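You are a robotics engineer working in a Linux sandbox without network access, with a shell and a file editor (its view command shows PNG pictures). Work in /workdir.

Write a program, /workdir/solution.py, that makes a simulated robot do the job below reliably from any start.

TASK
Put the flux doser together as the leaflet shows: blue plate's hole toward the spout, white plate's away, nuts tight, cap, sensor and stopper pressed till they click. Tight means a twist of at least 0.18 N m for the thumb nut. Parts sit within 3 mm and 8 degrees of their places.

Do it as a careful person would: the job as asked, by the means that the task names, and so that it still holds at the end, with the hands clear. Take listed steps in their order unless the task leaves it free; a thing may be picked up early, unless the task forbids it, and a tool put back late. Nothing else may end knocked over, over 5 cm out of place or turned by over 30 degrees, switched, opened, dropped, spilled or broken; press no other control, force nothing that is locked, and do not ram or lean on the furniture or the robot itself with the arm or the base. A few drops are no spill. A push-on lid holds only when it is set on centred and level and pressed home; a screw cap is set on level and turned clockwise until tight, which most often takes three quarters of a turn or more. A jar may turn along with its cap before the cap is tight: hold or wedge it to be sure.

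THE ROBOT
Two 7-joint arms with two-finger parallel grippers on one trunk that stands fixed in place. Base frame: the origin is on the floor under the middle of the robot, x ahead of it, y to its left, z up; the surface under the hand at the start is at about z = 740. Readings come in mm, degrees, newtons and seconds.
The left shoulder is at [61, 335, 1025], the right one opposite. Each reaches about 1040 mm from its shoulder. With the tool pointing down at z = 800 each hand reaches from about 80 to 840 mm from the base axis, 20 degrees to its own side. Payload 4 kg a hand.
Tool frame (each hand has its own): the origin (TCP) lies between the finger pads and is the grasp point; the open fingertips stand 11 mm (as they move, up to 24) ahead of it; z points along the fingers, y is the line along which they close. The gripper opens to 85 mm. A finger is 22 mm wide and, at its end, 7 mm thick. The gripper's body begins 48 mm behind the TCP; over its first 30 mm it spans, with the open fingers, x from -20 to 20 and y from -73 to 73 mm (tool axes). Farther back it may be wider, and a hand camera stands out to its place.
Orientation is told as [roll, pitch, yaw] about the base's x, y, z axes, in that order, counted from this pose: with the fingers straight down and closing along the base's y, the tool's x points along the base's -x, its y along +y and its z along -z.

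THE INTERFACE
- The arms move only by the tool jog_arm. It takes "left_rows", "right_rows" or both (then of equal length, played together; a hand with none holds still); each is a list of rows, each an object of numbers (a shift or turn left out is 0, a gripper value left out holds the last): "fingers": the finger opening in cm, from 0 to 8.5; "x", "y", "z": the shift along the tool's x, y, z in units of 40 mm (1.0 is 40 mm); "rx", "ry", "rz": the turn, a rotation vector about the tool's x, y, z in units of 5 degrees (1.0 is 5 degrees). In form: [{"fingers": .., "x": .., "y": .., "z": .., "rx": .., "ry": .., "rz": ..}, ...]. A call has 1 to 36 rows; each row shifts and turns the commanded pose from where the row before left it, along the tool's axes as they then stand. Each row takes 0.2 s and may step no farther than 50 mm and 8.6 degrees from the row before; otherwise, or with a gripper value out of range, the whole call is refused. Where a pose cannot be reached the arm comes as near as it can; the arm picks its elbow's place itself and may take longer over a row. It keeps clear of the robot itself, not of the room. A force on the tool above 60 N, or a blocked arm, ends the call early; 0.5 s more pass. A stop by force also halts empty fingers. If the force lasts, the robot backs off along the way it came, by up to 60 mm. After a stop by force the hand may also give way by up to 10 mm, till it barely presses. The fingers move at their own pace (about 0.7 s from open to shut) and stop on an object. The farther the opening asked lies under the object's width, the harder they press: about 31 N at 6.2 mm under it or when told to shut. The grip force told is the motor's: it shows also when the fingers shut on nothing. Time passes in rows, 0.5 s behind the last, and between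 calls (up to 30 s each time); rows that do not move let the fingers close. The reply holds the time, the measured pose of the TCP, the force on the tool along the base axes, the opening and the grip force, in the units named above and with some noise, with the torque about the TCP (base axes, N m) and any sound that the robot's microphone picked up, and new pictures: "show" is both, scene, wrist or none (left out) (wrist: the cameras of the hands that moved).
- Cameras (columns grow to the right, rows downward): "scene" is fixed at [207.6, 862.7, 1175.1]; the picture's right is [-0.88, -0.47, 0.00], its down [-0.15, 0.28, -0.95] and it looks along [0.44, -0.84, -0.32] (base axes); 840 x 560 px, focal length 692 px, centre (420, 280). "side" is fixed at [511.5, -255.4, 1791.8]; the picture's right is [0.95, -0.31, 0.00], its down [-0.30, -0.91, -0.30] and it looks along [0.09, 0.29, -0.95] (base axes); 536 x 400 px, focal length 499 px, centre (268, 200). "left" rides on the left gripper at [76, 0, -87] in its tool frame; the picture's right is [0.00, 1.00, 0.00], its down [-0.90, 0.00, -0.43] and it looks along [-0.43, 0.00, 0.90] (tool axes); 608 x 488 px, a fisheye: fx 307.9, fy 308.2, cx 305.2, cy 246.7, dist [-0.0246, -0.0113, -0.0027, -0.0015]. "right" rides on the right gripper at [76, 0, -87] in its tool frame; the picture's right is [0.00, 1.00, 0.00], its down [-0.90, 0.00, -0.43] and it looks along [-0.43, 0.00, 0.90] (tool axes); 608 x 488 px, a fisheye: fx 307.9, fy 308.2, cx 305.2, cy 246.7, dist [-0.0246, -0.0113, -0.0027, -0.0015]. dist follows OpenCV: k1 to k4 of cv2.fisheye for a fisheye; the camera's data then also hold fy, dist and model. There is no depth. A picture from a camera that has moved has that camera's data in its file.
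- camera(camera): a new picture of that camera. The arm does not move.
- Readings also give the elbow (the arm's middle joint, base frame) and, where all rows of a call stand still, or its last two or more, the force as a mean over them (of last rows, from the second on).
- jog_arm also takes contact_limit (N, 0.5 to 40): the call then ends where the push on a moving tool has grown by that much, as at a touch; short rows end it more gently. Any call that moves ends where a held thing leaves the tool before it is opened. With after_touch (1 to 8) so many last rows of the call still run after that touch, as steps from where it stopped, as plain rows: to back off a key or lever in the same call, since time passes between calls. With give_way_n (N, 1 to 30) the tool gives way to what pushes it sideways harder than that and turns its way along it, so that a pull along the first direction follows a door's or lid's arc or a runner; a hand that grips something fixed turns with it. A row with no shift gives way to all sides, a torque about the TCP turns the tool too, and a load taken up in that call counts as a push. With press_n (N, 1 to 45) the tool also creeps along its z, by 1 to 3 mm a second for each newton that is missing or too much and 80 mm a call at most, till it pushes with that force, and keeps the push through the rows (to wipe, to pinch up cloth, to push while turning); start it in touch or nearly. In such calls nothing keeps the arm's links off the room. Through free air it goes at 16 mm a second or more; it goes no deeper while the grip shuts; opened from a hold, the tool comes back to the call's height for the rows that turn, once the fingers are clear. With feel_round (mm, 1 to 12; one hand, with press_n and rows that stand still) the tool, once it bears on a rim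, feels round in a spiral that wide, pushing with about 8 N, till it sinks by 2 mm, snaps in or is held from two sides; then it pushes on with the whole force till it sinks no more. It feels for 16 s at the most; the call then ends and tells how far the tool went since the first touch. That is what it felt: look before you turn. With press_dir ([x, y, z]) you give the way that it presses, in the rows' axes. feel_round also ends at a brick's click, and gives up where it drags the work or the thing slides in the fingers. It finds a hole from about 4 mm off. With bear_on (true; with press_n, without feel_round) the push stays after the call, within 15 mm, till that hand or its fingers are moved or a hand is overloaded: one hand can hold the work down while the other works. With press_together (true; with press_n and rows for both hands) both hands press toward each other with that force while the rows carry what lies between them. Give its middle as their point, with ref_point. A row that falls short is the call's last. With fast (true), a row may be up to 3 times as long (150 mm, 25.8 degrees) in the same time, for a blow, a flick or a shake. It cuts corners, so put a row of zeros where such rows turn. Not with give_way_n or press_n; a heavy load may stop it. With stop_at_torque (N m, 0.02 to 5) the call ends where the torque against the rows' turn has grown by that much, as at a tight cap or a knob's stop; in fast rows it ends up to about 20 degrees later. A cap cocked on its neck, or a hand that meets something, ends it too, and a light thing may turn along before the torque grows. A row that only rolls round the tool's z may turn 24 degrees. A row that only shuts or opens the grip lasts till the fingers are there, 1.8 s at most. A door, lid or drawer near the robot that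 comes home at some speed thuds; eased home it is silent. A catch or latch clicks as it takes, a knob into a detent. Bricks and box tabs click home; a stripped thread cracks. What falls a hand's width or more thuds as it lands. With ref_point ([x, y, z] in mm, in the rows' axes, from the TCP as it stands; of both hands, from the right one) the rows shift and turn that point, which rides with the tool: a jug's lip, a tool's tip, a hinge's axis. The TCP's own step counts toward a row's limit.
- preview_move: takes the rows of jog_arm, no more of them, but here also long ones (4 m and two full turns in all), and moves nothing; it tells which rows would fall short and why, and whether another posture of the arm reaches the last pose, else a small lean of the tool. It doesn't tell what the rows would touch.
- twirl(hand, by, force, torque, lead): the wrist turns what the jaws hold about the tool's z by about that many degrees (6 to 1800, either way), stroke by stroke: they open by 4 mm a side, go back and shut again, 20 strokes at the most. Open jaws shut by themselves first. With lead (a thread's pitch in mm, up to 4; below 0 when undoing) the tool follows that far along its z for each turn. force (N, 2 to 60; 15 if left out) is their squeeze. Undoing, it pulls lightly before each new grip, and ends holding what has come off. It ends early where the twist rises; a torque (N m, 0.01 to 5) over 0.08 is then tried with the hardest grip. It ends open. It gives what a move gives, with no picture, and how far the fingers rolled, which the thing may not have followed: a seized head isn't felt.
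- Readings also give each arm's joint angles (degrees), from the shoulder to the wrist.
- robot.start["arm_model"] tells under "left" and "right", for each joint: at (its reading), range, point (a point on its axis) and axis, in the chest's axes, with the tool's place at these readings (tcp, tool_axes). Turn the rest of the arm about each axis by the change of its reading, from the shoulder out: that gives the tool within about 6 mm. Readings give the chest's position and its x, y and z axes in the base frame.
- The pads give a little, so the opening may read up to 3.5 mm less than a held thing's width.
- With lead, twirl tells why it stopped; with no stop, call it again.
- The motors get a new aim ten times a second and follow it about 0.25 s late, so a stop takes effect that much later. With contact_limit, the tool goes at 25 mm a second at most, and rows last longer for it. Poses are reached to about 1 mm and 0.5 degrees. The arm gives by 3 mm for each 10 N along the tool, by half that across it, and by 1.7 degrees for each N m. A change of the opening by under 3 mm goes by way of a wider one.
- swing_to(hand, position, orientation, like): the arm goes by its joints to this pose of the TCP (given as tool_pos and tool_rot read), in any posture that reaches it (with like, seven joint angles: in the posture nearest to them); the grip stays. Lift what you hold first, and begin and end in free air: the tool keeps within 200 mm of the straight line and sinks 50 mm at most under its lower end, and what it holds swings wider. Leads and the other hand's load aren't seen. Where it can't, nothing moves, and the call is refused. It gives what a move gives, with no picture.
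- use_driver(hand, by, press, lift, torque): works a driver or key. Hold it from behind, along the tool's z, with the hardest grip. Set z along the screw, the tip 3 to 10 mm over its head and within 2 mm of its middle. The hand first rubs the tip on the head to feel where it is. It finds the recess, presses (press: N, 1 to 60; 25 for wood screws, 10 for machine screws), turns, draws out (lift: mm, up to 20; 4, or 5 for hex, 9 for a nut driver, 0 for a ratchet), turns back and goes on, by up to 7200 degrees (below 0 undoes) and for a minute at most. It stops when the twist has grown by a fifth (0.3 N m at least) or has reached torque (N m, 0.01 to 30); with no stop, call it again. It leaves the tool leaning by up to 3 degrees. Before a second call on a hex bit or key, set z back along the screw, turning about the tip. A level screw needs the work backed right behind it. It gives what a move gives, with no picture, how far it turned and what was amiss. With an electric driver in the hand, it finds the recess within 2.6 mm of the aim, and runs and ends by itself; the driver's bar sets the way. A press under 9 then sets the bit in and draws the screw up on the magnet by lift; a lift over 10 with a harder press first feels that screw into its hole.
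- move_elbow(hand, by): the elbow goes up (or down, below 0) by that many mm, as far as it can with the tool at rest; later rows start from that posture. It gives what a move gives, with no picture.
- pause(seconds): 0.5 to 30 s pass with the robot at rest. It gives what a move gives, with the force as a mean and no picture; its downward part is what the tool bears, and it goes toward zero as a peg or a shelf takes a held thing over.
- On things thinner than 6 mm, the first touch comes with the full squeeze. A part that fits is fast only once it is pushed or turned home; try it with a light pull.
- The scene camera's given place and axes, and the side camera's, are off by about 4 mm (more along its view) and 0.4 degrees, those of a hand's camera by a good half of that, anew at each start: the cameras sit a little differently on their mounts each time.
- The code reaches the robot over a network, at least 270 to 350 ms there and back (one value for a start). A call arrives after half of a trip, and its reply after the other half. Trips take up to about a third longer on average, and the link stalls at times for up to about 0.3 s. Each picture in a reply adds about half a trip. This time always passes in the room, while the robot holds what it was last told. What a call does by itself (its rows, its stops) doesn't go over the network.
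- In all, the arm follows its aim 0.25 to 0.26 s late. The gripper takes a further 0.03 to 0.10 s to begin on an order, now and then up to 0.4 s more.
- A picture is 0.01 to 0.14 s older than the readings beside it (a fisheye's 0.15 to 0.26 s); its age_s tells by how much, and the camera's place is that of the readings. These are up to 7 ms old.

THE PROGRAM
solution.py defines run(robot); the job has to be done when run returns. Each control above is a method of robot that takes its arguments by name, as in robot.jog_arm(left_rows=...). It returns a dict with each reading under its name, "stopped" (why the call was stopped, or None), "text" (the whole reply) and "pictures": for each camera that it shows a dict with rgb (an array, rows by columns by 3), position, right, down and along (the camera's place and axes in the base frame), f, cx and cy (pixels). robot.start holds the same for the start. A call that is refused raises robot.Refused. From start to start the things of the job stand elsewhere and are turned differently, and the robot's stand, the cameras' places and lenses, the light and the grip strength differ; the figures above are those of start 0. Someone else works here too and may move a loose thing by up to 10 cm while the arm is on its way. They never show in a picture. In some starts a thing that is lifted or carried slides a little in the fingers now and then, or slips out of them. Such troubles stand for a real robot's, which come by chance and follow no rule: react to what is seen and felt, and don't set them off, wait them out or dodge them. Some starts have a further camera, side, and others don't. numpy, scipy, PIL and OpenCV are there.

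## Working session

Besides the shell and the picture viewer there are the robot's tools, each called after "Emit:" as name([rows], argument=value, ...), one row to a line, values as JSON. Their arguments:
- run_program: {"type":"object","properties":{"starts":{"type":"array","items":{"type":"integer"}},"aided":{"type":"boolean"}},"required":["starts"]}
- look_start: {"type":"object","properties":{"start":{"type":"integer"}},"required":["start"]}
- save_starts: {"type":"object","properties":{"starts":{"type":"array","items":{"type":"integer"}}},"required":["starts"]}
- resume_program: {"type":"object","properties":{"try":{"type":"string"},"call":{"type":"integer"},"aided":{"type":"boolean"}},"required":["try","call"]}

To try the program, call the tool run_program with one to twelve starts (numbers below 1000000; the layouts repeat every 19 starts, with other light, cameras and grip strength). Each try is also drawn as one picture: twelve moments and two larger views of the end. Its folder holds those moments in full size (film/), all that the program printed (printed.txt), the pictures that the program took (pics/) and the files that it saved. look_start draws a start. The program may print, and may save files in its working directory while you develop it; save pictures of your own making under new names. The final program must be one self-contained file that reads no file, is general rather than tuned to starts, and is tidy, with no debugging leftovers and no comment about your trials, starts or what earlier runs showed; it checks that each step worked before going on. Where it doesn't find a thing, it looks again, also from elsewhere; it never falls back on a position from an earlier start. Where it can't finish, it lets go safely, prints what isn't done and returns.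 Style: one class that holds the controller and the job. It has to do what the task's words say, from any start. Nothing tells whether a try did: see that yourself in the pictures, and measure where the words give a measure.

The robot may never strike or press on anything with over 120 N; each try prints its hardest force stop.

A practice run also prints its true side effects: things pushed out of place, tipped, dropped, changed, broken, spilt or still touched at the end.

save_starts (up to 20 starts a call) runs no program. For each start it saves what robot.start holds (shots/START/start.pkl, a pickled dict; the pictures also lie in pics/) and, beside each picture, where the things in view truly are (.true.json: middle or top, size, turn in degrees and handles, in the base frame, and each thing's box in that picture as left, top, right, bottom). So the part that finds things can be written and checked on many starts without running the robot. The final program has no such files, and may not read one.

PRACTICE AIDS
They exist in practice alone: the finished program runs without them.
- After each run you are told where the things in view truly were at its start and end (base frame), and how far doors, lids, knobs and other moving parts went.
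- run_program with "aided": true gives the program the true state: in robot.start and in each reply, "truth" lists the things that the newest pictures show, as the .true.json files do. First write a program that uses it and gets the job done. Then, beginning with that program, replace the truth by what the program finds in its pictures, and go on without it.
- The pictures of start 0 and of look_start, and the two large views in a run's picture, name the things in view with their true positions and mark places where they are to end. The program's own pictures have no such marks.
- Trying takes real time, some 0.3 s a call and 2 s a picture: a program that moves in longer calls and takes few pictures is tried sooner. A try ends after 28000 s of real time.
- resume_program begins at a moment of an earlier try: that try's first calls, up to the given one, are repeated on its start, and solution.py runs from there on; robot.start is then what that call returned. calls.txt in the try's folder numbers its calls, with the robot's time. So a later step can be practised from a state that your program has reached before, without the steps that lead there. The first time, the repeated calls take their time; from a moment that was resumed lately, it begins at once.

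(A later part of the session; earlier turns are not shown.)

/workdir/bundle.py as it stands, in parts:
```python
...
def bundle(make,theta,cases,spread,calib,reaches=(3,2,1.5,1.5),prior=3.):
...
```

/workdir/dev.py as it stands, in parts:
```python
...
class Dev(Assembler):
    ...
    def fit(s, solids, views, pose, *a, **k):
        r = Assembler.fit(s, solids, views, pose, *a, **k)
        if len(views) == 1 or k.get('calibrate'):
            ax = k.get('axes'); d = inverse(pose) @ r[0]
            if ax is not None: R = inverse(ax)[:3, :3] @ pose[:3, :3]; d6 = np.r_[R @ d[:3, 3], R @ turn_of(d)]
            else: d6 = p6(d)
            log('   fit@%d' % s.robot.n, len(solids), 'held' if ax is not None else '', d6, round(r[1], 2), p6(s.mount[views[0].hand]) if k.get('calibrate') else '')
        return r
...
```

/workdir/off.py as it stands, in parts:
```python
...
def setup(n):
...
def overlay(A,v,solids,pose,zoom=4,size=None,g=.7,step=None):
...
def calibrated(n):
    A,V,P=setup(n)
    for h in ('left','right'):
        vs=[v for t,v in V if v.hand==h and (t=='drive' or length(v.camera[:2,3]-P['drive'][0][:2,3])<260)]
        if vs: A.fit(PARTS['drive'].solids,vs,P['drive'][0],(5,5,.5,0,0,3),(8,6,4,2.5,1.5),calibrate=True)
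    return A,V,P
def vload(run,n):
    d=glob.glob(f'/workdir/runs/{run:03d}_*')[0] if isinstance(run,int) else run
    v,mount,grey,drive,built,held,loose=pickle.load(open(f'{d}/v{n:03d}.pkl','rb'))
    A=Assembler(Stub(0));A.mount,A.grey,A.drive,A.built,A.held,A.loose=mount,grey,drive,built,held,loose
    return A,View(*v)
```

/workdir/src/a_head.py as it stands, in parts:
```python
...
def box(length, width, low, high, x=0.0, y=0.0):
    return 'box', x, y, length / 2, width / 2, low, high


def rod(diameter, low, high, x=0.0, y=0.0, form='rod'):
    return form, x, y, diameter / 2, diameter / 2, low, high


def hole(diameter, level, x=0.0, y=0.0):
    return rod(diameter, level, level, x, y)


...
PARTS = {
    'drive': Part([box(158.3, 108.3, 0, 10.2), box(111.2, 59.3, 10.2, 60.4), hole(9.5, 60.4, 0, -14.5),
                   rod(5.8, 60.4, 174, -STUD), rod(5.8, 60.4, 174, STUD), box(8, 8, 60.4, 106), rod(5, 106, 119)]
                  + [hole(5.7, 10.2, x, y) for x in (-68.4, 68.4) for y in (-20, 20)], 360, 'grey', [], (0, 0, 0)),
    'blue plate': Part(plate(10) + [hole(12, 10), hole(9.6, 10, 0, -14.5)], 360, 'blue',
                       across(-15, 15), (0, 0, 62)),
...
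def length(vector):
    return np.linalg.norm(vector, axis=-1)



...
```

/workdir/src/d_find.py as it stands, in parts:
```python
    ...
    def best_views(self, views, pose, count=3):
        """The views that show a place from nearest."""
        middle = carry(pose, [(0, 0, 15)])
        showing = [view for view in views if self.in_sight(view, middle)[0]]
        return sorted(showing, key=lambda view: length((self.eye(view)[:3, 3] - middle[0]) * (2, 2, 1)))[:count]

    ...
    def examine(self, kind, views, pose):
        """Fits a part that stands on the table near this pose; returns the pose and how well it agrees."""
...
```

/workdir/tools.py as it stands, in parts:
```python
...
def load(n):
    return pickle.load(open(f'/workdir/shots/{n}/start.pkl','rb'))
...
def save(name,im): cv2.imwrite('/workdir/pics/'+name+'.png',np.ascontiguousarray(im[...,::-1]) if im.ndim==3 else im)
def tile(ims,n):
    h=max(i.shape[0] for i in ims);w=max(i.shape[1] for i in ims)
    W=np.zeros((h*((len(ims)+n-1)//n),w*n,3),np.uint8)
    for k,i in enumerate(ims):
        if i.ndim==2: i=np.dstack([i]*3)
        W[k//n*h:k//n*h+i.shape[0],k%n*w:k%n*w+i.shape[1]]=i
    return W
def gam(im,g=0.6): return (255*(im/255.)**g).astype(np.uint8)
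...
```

```bash
cd /workdir; cat runs/011_*/log.txt | cut -c1-600
```

```text
== plan holder (np.float64(4.7), 'right', array([31.,  0., 22.,  0.,  0.,  0.]))
#141 342 jog l rows=14 380.6 399.9 1079.2 / 0.0 0.1 44.9 w62.3 
#142 345 jog r rows=12 567.5 -255.3 827.3 / 0.0 0.0 -102.7 w72.3 
   fit@143 6  [ 0.69  0.21  0.    0.    0.   -0.35] 0.7 
   fit@143 6  [ 0.03 -0.04  0.    0.    0.   -0.03] 0.47 
#144 349 jog r rows=8 imit=6 566.8 -255.9 761.9 / -0.1 0.0 -102.6 w72.3 
#145 351 jog r rows=1 566.9 -255.8 762.4 / 0.0 0.0 -103.1 w53.8 
#146 353 jog r rows=2 567.2 -256.1 792.1 / -0.1 -0.1 -103.1 w53.8 
#147 357 jog r rows=14 568.1 71.8 952.7 / -0.1 0.0 -88.5 w53.8 
   fit@148 6 held [ 0.05  0.23  0.   -0.    0.    0.2 ] 0.43 
   fit@148 6 held [-0.73 -0.03  1.23 -0.12  0.03 -0.33] 0.7 
   fit@148 40  [-0.  0.  0.  0.  0.  0.] 0.0 
#149 359 jog r rows=2 571.4 70.8 943.7 / 0.4 0.0 -89.0 w53.8 
#150 361 jog r rows=8 imit=8 570.7 71.1 926.5 / 0.4 0.0 -89.0 w53.8 stopped in row 7 (right hand): the force on the tool changed by as much as was asked; the commanded pose now lies on the row's line, as far along as the tool got
#151 369 jog r rows=3 ss_n=10 ound=3 570.2 70.7 882.5 / 0.6 4.6 -89.3 w53.8 the right tool went since the first touch: [-0.4, -0.3, -43.8] | stopped in row 3 (right hand): it sank and bears again, or is held from two sides; the commanded pose is now the measured one
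#152 370 jog r rows=5 imit=8 570.1 70.8 907.6 / 0.6 4.5 -89.2 w53.8 
GAP -3.7999999999994998
#153 372 jog r rows=1 570.1 70.9 907.4 / 0.6 4.5 -89.2 w64.0 
#154 373 jog r rows=2 569.9 70.5 949.7 / 0.6 4.5 -89.2 w64.0 
CHECKPOINT holder 154
== plan first nut (np.float64(0.0), 'left', array([ 0. ,  0. , 29.7,  0. ,  0. ,  0. ]))
#155 378 jog r rows=18 380.3 -399.5 1080.3 / 0.0 0.1 -45.2 w64.0 
#156 383 jog l rows=21 396.2 -220.6 834.7 / -0.2 -0.1 119.9 w44.0 
   fit@157 3  [-0.93  0.88  0.    0.    0.   -0.  ] 0.61 
#158 388 jog l rows=8 imit=6 396.3 -224.0 769.9 / 0.4 0.2 119.9 w44.0 
#159 389 jog l rows=1 396.7 -224.1 770.5 / 0.4 0.2 119.9 w26.1 
#160 390 jog l rows=2 396.4 -223.0 799.2 / -0.2 -0.2 119.9 w26.1 
#161 394 jog l rows=14 569.8 58.3 961.4 / 0.2 0.3 151.0 w26.1 
   fit@162 3 held [-0.72  0.14  0.   -0.    0.   -0.  ] 0.4 
   fit@162 3 held [-0.86  0.08  3.11 -0.01  3.57  0.  ] 0.64 
   fit@162 46  [-0.29  0.36 -0.    0.    0.    0.07] 0.46 
#163 397 jog l rows=2 572.7 56.4 950.9 / 0.5 0.4 151.0 w26.1 
#164 398 jog l rows=5 imit=8 573.2 57.0 946.6 / 0.6 0.4 151.0 w26.1 TOUCH 4 
GAP 13.101811486896736
#166 401 jog l rows=4 ss_n=6 572.6 57.1 946.1 / 0.6 0.5 151.0 F -2.6 1.4 5.5 T 0.06 0.09 -0.01 w26.1 
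GAP 12.601811486896736
#167 403 jog l rows=2 ss_n=5 574.7 58.6 939.4 / 0.3 0.1 -169.5 F -0.5 4.0 4.2 T 0.03 0.03 -0.48 w26.1 
GAP 5.90181148689669
#168 407 jog l rows=6 ss_n=5 569.7 54.0 939.1 / 0.2 0.8 71.2 F -7.2 -0.8 5.8 T 0.04 0.22 0.03 w26.1 
GAP 5.601811486896736
#169 467 twi l by=720 rque=0.25 lead=1.0 570.6 58.3 937.5 / -0.3 0.5 71.1 w38.5 fingers rolled: 720.0 | strokes: 6
GAP 4.001811486896713
#171 529 twi l by=1440 rque=0.25 lead=1.0 570.1 58.2 935.6 / 0.1 0.4 -29.4 w39.3 fingers rolled: 820.0 | strokes: 6
GAP 2.101811486896736
#173 583 twi l by=1440 rque=0.25 lead=1.0 570.4 57.5 934.5 / 0.0 -0.1 53.6 w38.3 fingers rolled: 502.0 | strokes: 5 | stopped: the twist at the wrist rose to the torque asked for
GAP 1.0018114868967132
#175 585 jog l rows=1 570.4 57.5 934.6 / 0.0 -0.1 53.6 w35.8 
#176 586 jog l rows=2 569.7 57.6 959.4 / 0.0 -0.1 53.6 w35.8 
CHECKPOINT first nut 176
== plan second nut (np.float64(0.1), 'left', array([ 0. ,  0. , 29.7,  0. ,  0. ,  0. ]))
#177 590 jog l rows=14 438.2 -151.4 834.7 / -0.1 -0.2 135.1 w44.1 
   fit@178 3  [-0.48  0.96  0.    0.    0.    0.  ] 0.6 
#179 595 jog l rows=8 imit=6 437.0 -149.5 773.2 / -0.2 0.4 135.2 F -1.2 0.2 4.9 T 0.18 -0.2 0.06 w44.5 
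#180 596 jog l rows=1 437.9 -150.9 774.2 / -0.3 0.5 135.2 F 1.0 -0.7 6.0 T 0.16 -0.12 -0.01 w25.5 
#181 597 jog l rows=2 436.0 -148.4 795.5 / 0.4 -0.3 134.7 w25.5 
#182 601 jog l rows=14 568.3 146.4 965.3 / -0.4 0.6 166.7 w25.5 
   fit@183 3 held [ 0.18 -0.1   0.   -0.    0.   -0.  ] 0.31 
   fit@183 3 held [ 0.2   0.17  0.72  0.02  1.35 -0.  ] 0.38 
   fit@183 49  [-0.01  0.11 -0.    0.    0.   -0.17] 0.41 
#184 603 jog l rows=2 570.5 146.8 954.7 / -0.2 0.1 166.2 w25.5 
#185 605 jog l rows=5 imit=8 571.2 147.2 943.5 / -0.2 0.2 166.2 w25.5 TOUCH 5 
GAP 6.306383522912142
#187 655 twi l by=720 rque=0.25 lead=1.0 569.0 148.0 942.4 / -0.9 -0.1 -14.3 w38.4 fingers rolled: 720.0 | strokes: 5
GAP 5.20638352291212
#189 728 twi l by=1440 rque=0.25 lead=1.0 568.9 148.2 940.1 / -0.4 0.3 -34.9 w38.0 fingers rolled: 920.0 | strokes: 6
GAP 2.906383522912165
#191 782 twi l by=1440 rque=0.25 lead=1.0 569.0 147.5 938.9 / 0.8 0.4 35.2 w38.5 fingers rolled: 502.0 | strokes: 5 | stopped: the twist at the wrist rose to the torque asked for
GAP 1.7063835229121196
#193 784 jog l rows=1 569.0 147.4 938.9 / 0.8 0.4 35.2 w36.4 
#194 785 jog l rows=2 568.9 147.1 964.2 / 0.8 0.4 35.2 w36.4 
CHECKPOINT second nut 194
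== plan stopper (np.float64(0.4), 'left', array([ 0. ,  0. , 40.2,  0. ,  0. ,  0. ]))
#195 791 jog l rows=23 682.0 140.6 844.7 / 0.0 -0.1 164.9 w33.6 
   fit@196 3  [ 1.21 -2.23  0.    0.    0.    0.  ] 0.52 
#197 796 jog l rows=8 imit=6 682.4 141.7 780.0 / 0.0 -0.1 164.9 w33.6 
#198 797 jog l rows=1 682.4 141.7 780.6 / 0.0 -0.1 165.4 w15.7 
#199 798 jog l rows=2 682.4 142.8 810.6 / 0.0 0.1 164.9 w15.7 
#200 802 jog l rows=12 570.1 101.2 956.6 / -0.1 0.1 121.3 w15.7 
   fit@201 3 held [-0.54  0.05  0.   -0.    0.    0.  ] 0.42 
   fit@201 3 held [-0.18  0.05 -0.09  0.01 -0.77  0.  ] 0.44 
   fit@201 52  [-0.55  0.27  0.    0.    0.   -0.23] 0.43 
#202 804 jog l rows=2 571.0 101.8 947.9 / -0.1 0.1 121.3 w15.7 
#203 806 jog l rows=4 imit=8 569.9 101.4 929.2 / -0.1 0.0 121.3 w15.7 
GAP -4.399060597031962
#204 808 jog l rows=6 ss_n=15 570.6 100.3 907.0 / -0.4 -0.1 121.3 F -1.8 -0.2 13.4 T 0.21 -0.04 -0.01 w15.7 heard: snap
GAP -26.599060597032008
#205 810 jog l rows=1 570.6 100.6 907.5 / -0.5 -0.2 121.3 w26.3 
#206 812 jog l rows=2 570.4 102.4 941.4 / -0.1 -0.3 121.3 w26.3 
CHECKPOINT stopper 206
== plan sensor (np.float64(0.1), 'left', array([ 0. ,  0. , 48.2,  0. ,  0. ,  0. ]))
#207 815 jog l rows=12 394.7 -119.5 852.8 / 0.1 0.0 120.4 w34.5 
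   fit@208 4  [ 0.32 -0.05  0.    0.    0.   -0.  ] 0.46 
#209 819 jog l rows=8 imit=6 391.6 -117.0 788.8 / 0.1 0.0 119.9 w34.5 
#210 821 jog l rows=1 391.6 -117.0 789.2 / 0.1 0.1 119.9 w18.1 
#211 822 jog l rows=2 392.4 -117.8 818.3 / 0.1 0.0 119.9 w18.1 
#212 826 jog l rows=13 610.9 103.9 966.9 / -0.1 0.0 151.0 w18.1 
   fit@213 4 held [-0.21  0.3  -0.    0.    0.   -0.  ] 0.37 
   fit@213 4 held [-0.8   0.2   1.36 -0.03  0.18  0.  ] 0.43 
   fit@213 55  [ 0.04 -0.62 -0.    0.    0.   -0.12] 0.46 
#214 828 jog l rows=2 611.8 103.8 955.9 / -0.1 0.0 150.9 w18.1 
#215 830 jog l rows=4 imit=8 612.0 103.7 936.3 / -0.1 0.0 151.0 w18.1 
GAP -3.8983587679065295
#216 832 jog l rows=6 ss_n=15 612.3 103.1 922.6 / -0.2 0.3 151.0 F -4.8 1.2 13.7 T 0.07 0.12 -0.01 w18.1 
GAP -17.59835876790646
#217 834 jog l rows=6 ss_n=22 612.8 102.5 921.9 / -0.1 0.5 151.0 F -4.5 2.8 21.1 T 0.02 0.12 0.02 w18.1 
GAP -18.298358767906507
#218 836 jog l rows=6 ss_n=30 613.0 102.4 921.4 / 0.1 1.0 151.0 F -6.8 2.0 30.0 T 0.07 0.27 -0.01 w18.1 
GAP -18.798358767906507
#219 838 jog l rows=1 613.2 102.1 923.3 / 0.1 1.1 151.0 w26.5 
#220 840 jog l rows=2 612.3 103.4 925.9 / 0.1 0.3 151.0 w26.5 
CHECKPOINT sensor 220
```

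```bash
cd /workdir
python3 - <<'E'
from off import *
ims=[]
for run,n,k in ((11,157,'first nut'),(11,196,'stopper'),(11,208,'sensor'),(10,114,'cap'),(10,100,'stirrer')):
    A,v=vload(run,n); p,s=A.examine(k,[v],A.loose[k]); ims.append(overlay(A,v,PARTS[k].solids,p,None,300,step=2.5,g=.55))
for run,n in ((11,162),(11,201),(11,213),(10,119),(10,105)):
    A,v=vload(run,n); k,h=A.held; ims.append(overlay(A,v,PARTS[k].solids,v.tool@h,None,300,step=2.5,g=.55))
for run,n in ((11,162),(11,201),(11,213),(11,165),(11,221)):
    A,v=vload(run,n); ims.append(gam(cv2.resize(v.image[190:390,205:405],(300,300),interpolation=cv2.INTER_CUBIC),.55))
save('a',tile(ims,5))
E
```

```text
(no output)
```

View /workdir/pics/a.png

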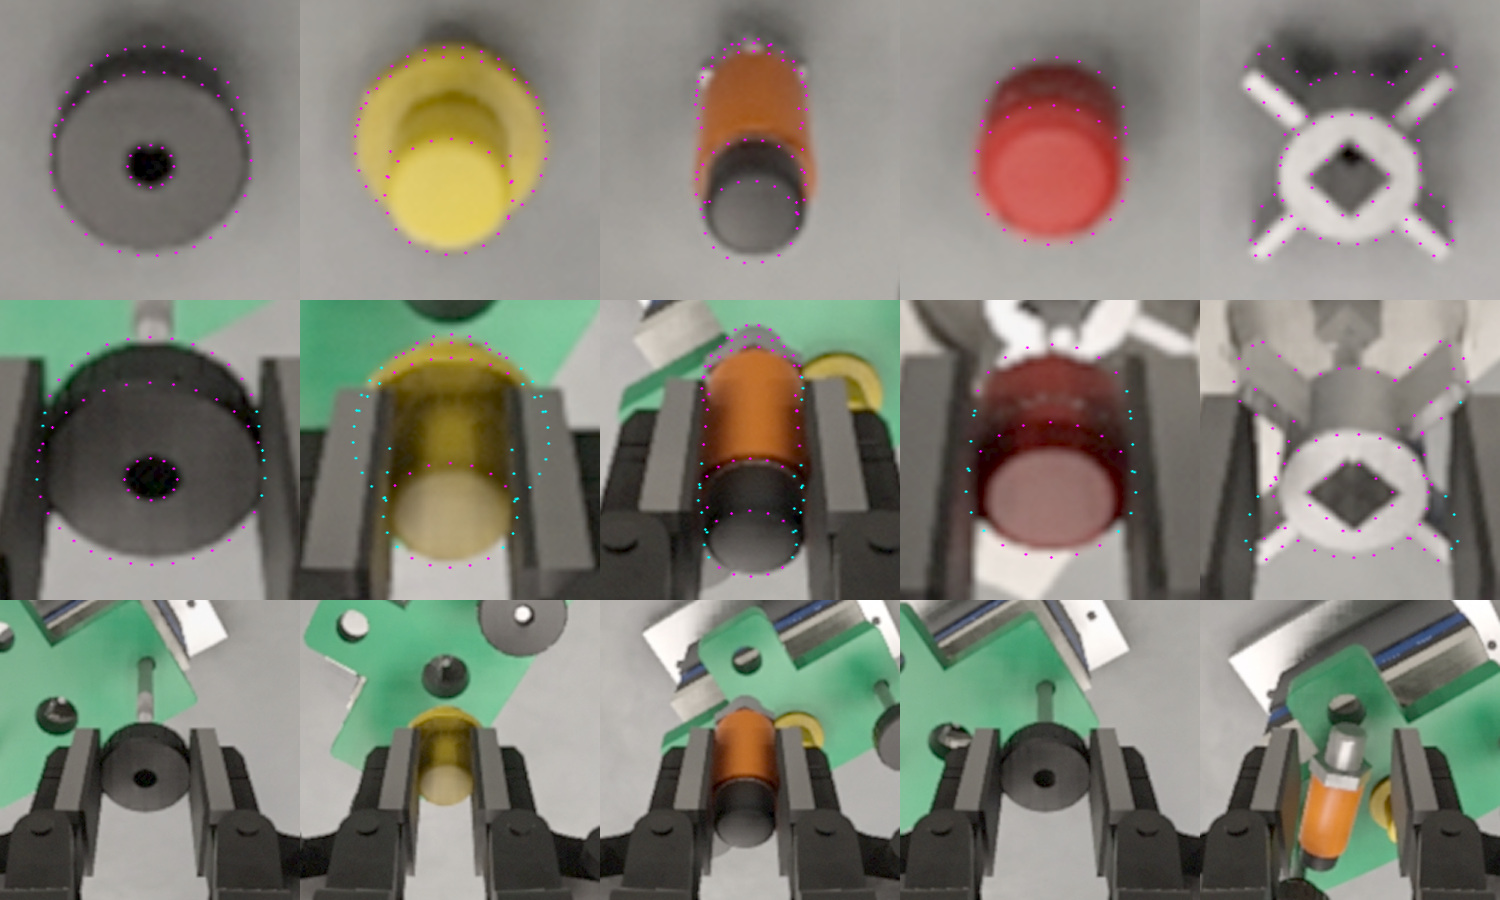

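```bash
cd /workdir && export OMP_NUM_THREADS=1 OPENBLAS_NUM_THREADS=1 && cat > t7.py <<'E'
from bundle import *
import sys,os
if not os.path.exists('/tmp/cal.pkl'):
    out={}
    for n in range(19,38):
        A,V,P=calibrated(n); out[n]=A.mount
    pickle.dump(out,open('/tmp/cal.pkl','wb'))
CAL=pickle.load(open('/tmp/cal.pkl','rb'))
M={
'first nut':(lambda d0,h0,d,h,dh:[rod(d0,0,h0),rod(d,h0,h),hole(dh,h)],[16,6,25.5,15.5,6]),
'stopper':(lambda d0,h0,d1,h1,d2,h2:[rod(d0,0,h0),rod(d1,h0,h1),rod(d2,h1,h2)],[18,10,25.6,14,15.4,29.5]),
'sensor':(lambda d0,h0,d1,h1,d2,h2,d3,h3:[rod(d0,0,h0),rod(d1,h0,h1),rod(d2,h1,h2),rod(d3,h2,h3)],[12,14,19,20,16,48,13,57.5]),
'cap':(lambda d,h:[rod(d,0,h)],[15.4,14]),
'stirrer':(lambda d,h,s,L,t,hb,lb:[rod(d,0,h),box(s,s,h,h),box(L,t,lb,hb),box(t,L,lb,hb)],[18.5,16,8.4,38,2.6,12,0]),
'wheel':(lambda d,h,s,dp,r:[rod(d,0,h),box(s,s,h,h)]+[hole(dp,h,x,y) for x,y in((r,0),(0,r),(-r,0),(0,-r))],[39.6,11.6,8.6,6.6,14.5]),
'barrel':(lambda d,h,di:[rod(d,0,h,form='glass'),hole(di,h)],[52,55,47]),
'blue plate':(lambda L,W,h,ds,dc,do,y:[box(L,W,0,h),hole(ds,h,-45),hole(ds,h,45),hole(dc,h),hole(do,h,0,y)],[112,54,10,7.2,12,9.6,-14.5]),
'housing':(lambda L,W,h,ds,dc:[box(L,W,0,h),hole(ds,h,-45),hole(ds,h,45),hole(dc,h)],[112,54,12,7.2,42]),
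'white plate':(lambda L,W,h,ds,dc,do,y,di,dr,hr:[box(L,W,0,h),hole(ds,h,-45),hole(ds,h,45),hole(dc,h),hole(do,h,0,y),hole(di,hr),hole(dr,hr)],[112,54,10,7.2,12,9.6,14.5,42,46,16]),
'holder':(lambda L,W,h,ds,tw,ty,dc,dh,y:[box(L,W,0,h),hole(ds,h,-45),hole(ds,h,45),box(tw,ty-18,0,h,0,(ty+18)/2),hole(dc,h),hole(dh,h,0,y)],[112,54,14,7.2,32,58,18.6,12.4,42]),
}
HOV={'first nut':[(11,157),(11,178)],'stopper':[(11,196)],'sensor':[(11,208)],'cap':[(10,114)],'stirrer':[(10,100),(9,129)],'wheel':[(10,60),(9,68)],'barrel':[(10,128)],'blue plate':[(10,46),(9,46)],'housing':[(10,74),(9,87)],'white plate':[(10,87),(9,109)],'holder':[(11,143)]}
S=[]
for n in (21,24,26,27,30,31,35,36,37,20):
    A,V,P=setup(n);A.mount=CAL[n];S.append((A,[v for t,v in V],P))
for k in sys.argv[1:]:
    cases=[]
    for A,vs,P in S:
        for p in P[k]:
            b=[v for v in A.best_views(vs,p,4) if length(v.camera[:3,3]-p[:3,3])<420]
            if b: cases.append([A,b,A.fit(PARTS[k].solids,b,p,(3,3,0,0,0,3 if PARTS[k].symmetry else 0))[0]])
    for run,n in HOV[k]:
        A,v=vload(run,n);A.mount=vload(11,157)[0].mount
        kk=k if k in A.loose else 'second nut'
        cases+=[[A,[v],A.examine(k,[v],A.loose[kk])[0]]]*3
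    print(k,len(cases));bundle(*M[k],cases,(2,2,0,0,0,2 if PARTS[k].symmetry else 0),False,(2.5,2,1.5,1.5),1.)
E
python3 t7.py; (python3 t7.py "first nut" stopper sensor cap stirrer wheel > o1.txt 2>&1 & python3 t7.py barrel "blue plate" housing "white plate" holder > o2.txt 2>&1; wait); cat o1.txt o2.txt | awk 'NR%5==1||NR%5==2||NR%5==0'
```

```text
first nut 26
[16.17  5.92 25.65 15.09  5.98] 0.731
[16.12  6.24 25.89 14.76  5.92] 0.749
stopper 13
[17.63 10.26 25.7  12.81 15.23 28.8 ] 0.693
[17.39 11.03 25.8  12.17 15.07 28.4 ] 0.786
sensor 13
[11.85 13.75 18.75 19.24 15.97 48.27 13.12 57.11] 0.514
[11.8  13.81 18.57 18.8  15.87 48.96 13.27 56.82] 0.584
cap 13
[15.45 12.87] 0.764
[15.5  12.46] 0.846
stirrer 16
[18.59 15.24  8.38 37.78  2.73 11.87  0.01] 0.719
[18.66 14.95  8.4  37.7   2.77 11.79 -0.06] 0.763
wheel 16
[39.6  11.42  8.44  6.4  14.51] 0.818
[39.64 11.36  8.42  6.37 14.53] 0.833
barrel 13
[51.87 54.36 47.  ] 0.527
[51.83 53.48 46.67] 0.619
blue plate 16
[112.16  54.13   9.49   6.72  11.94   9.31 -14.49] 0.836
[112.26  54.2    9.37   6.58  11.94   9.26 -14.5 ] 0.866
housing 16
[111.94  54.01  11.67   7.19  41.89] 0.761
[111.86  53.99  11.51   7.2   41.82] 0.782
white plate 16
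[112.31  54.27   9.66   6.63  11.87   9.35  14.52  41.38  45.45  15.47] 0.615
[112.57  54.43   9.36   6.5   11.86   9.3   14.54  40.71  45.11  14.95] 0.758
holder 13
[111.78  53.88  13.15   6.97  31.87  57.91  18.7   12.44  42.05] 0.722
[111.84  53.88  12.89   6.92  31.9   57.93  18.75  12.49  42.09] 0.815
```

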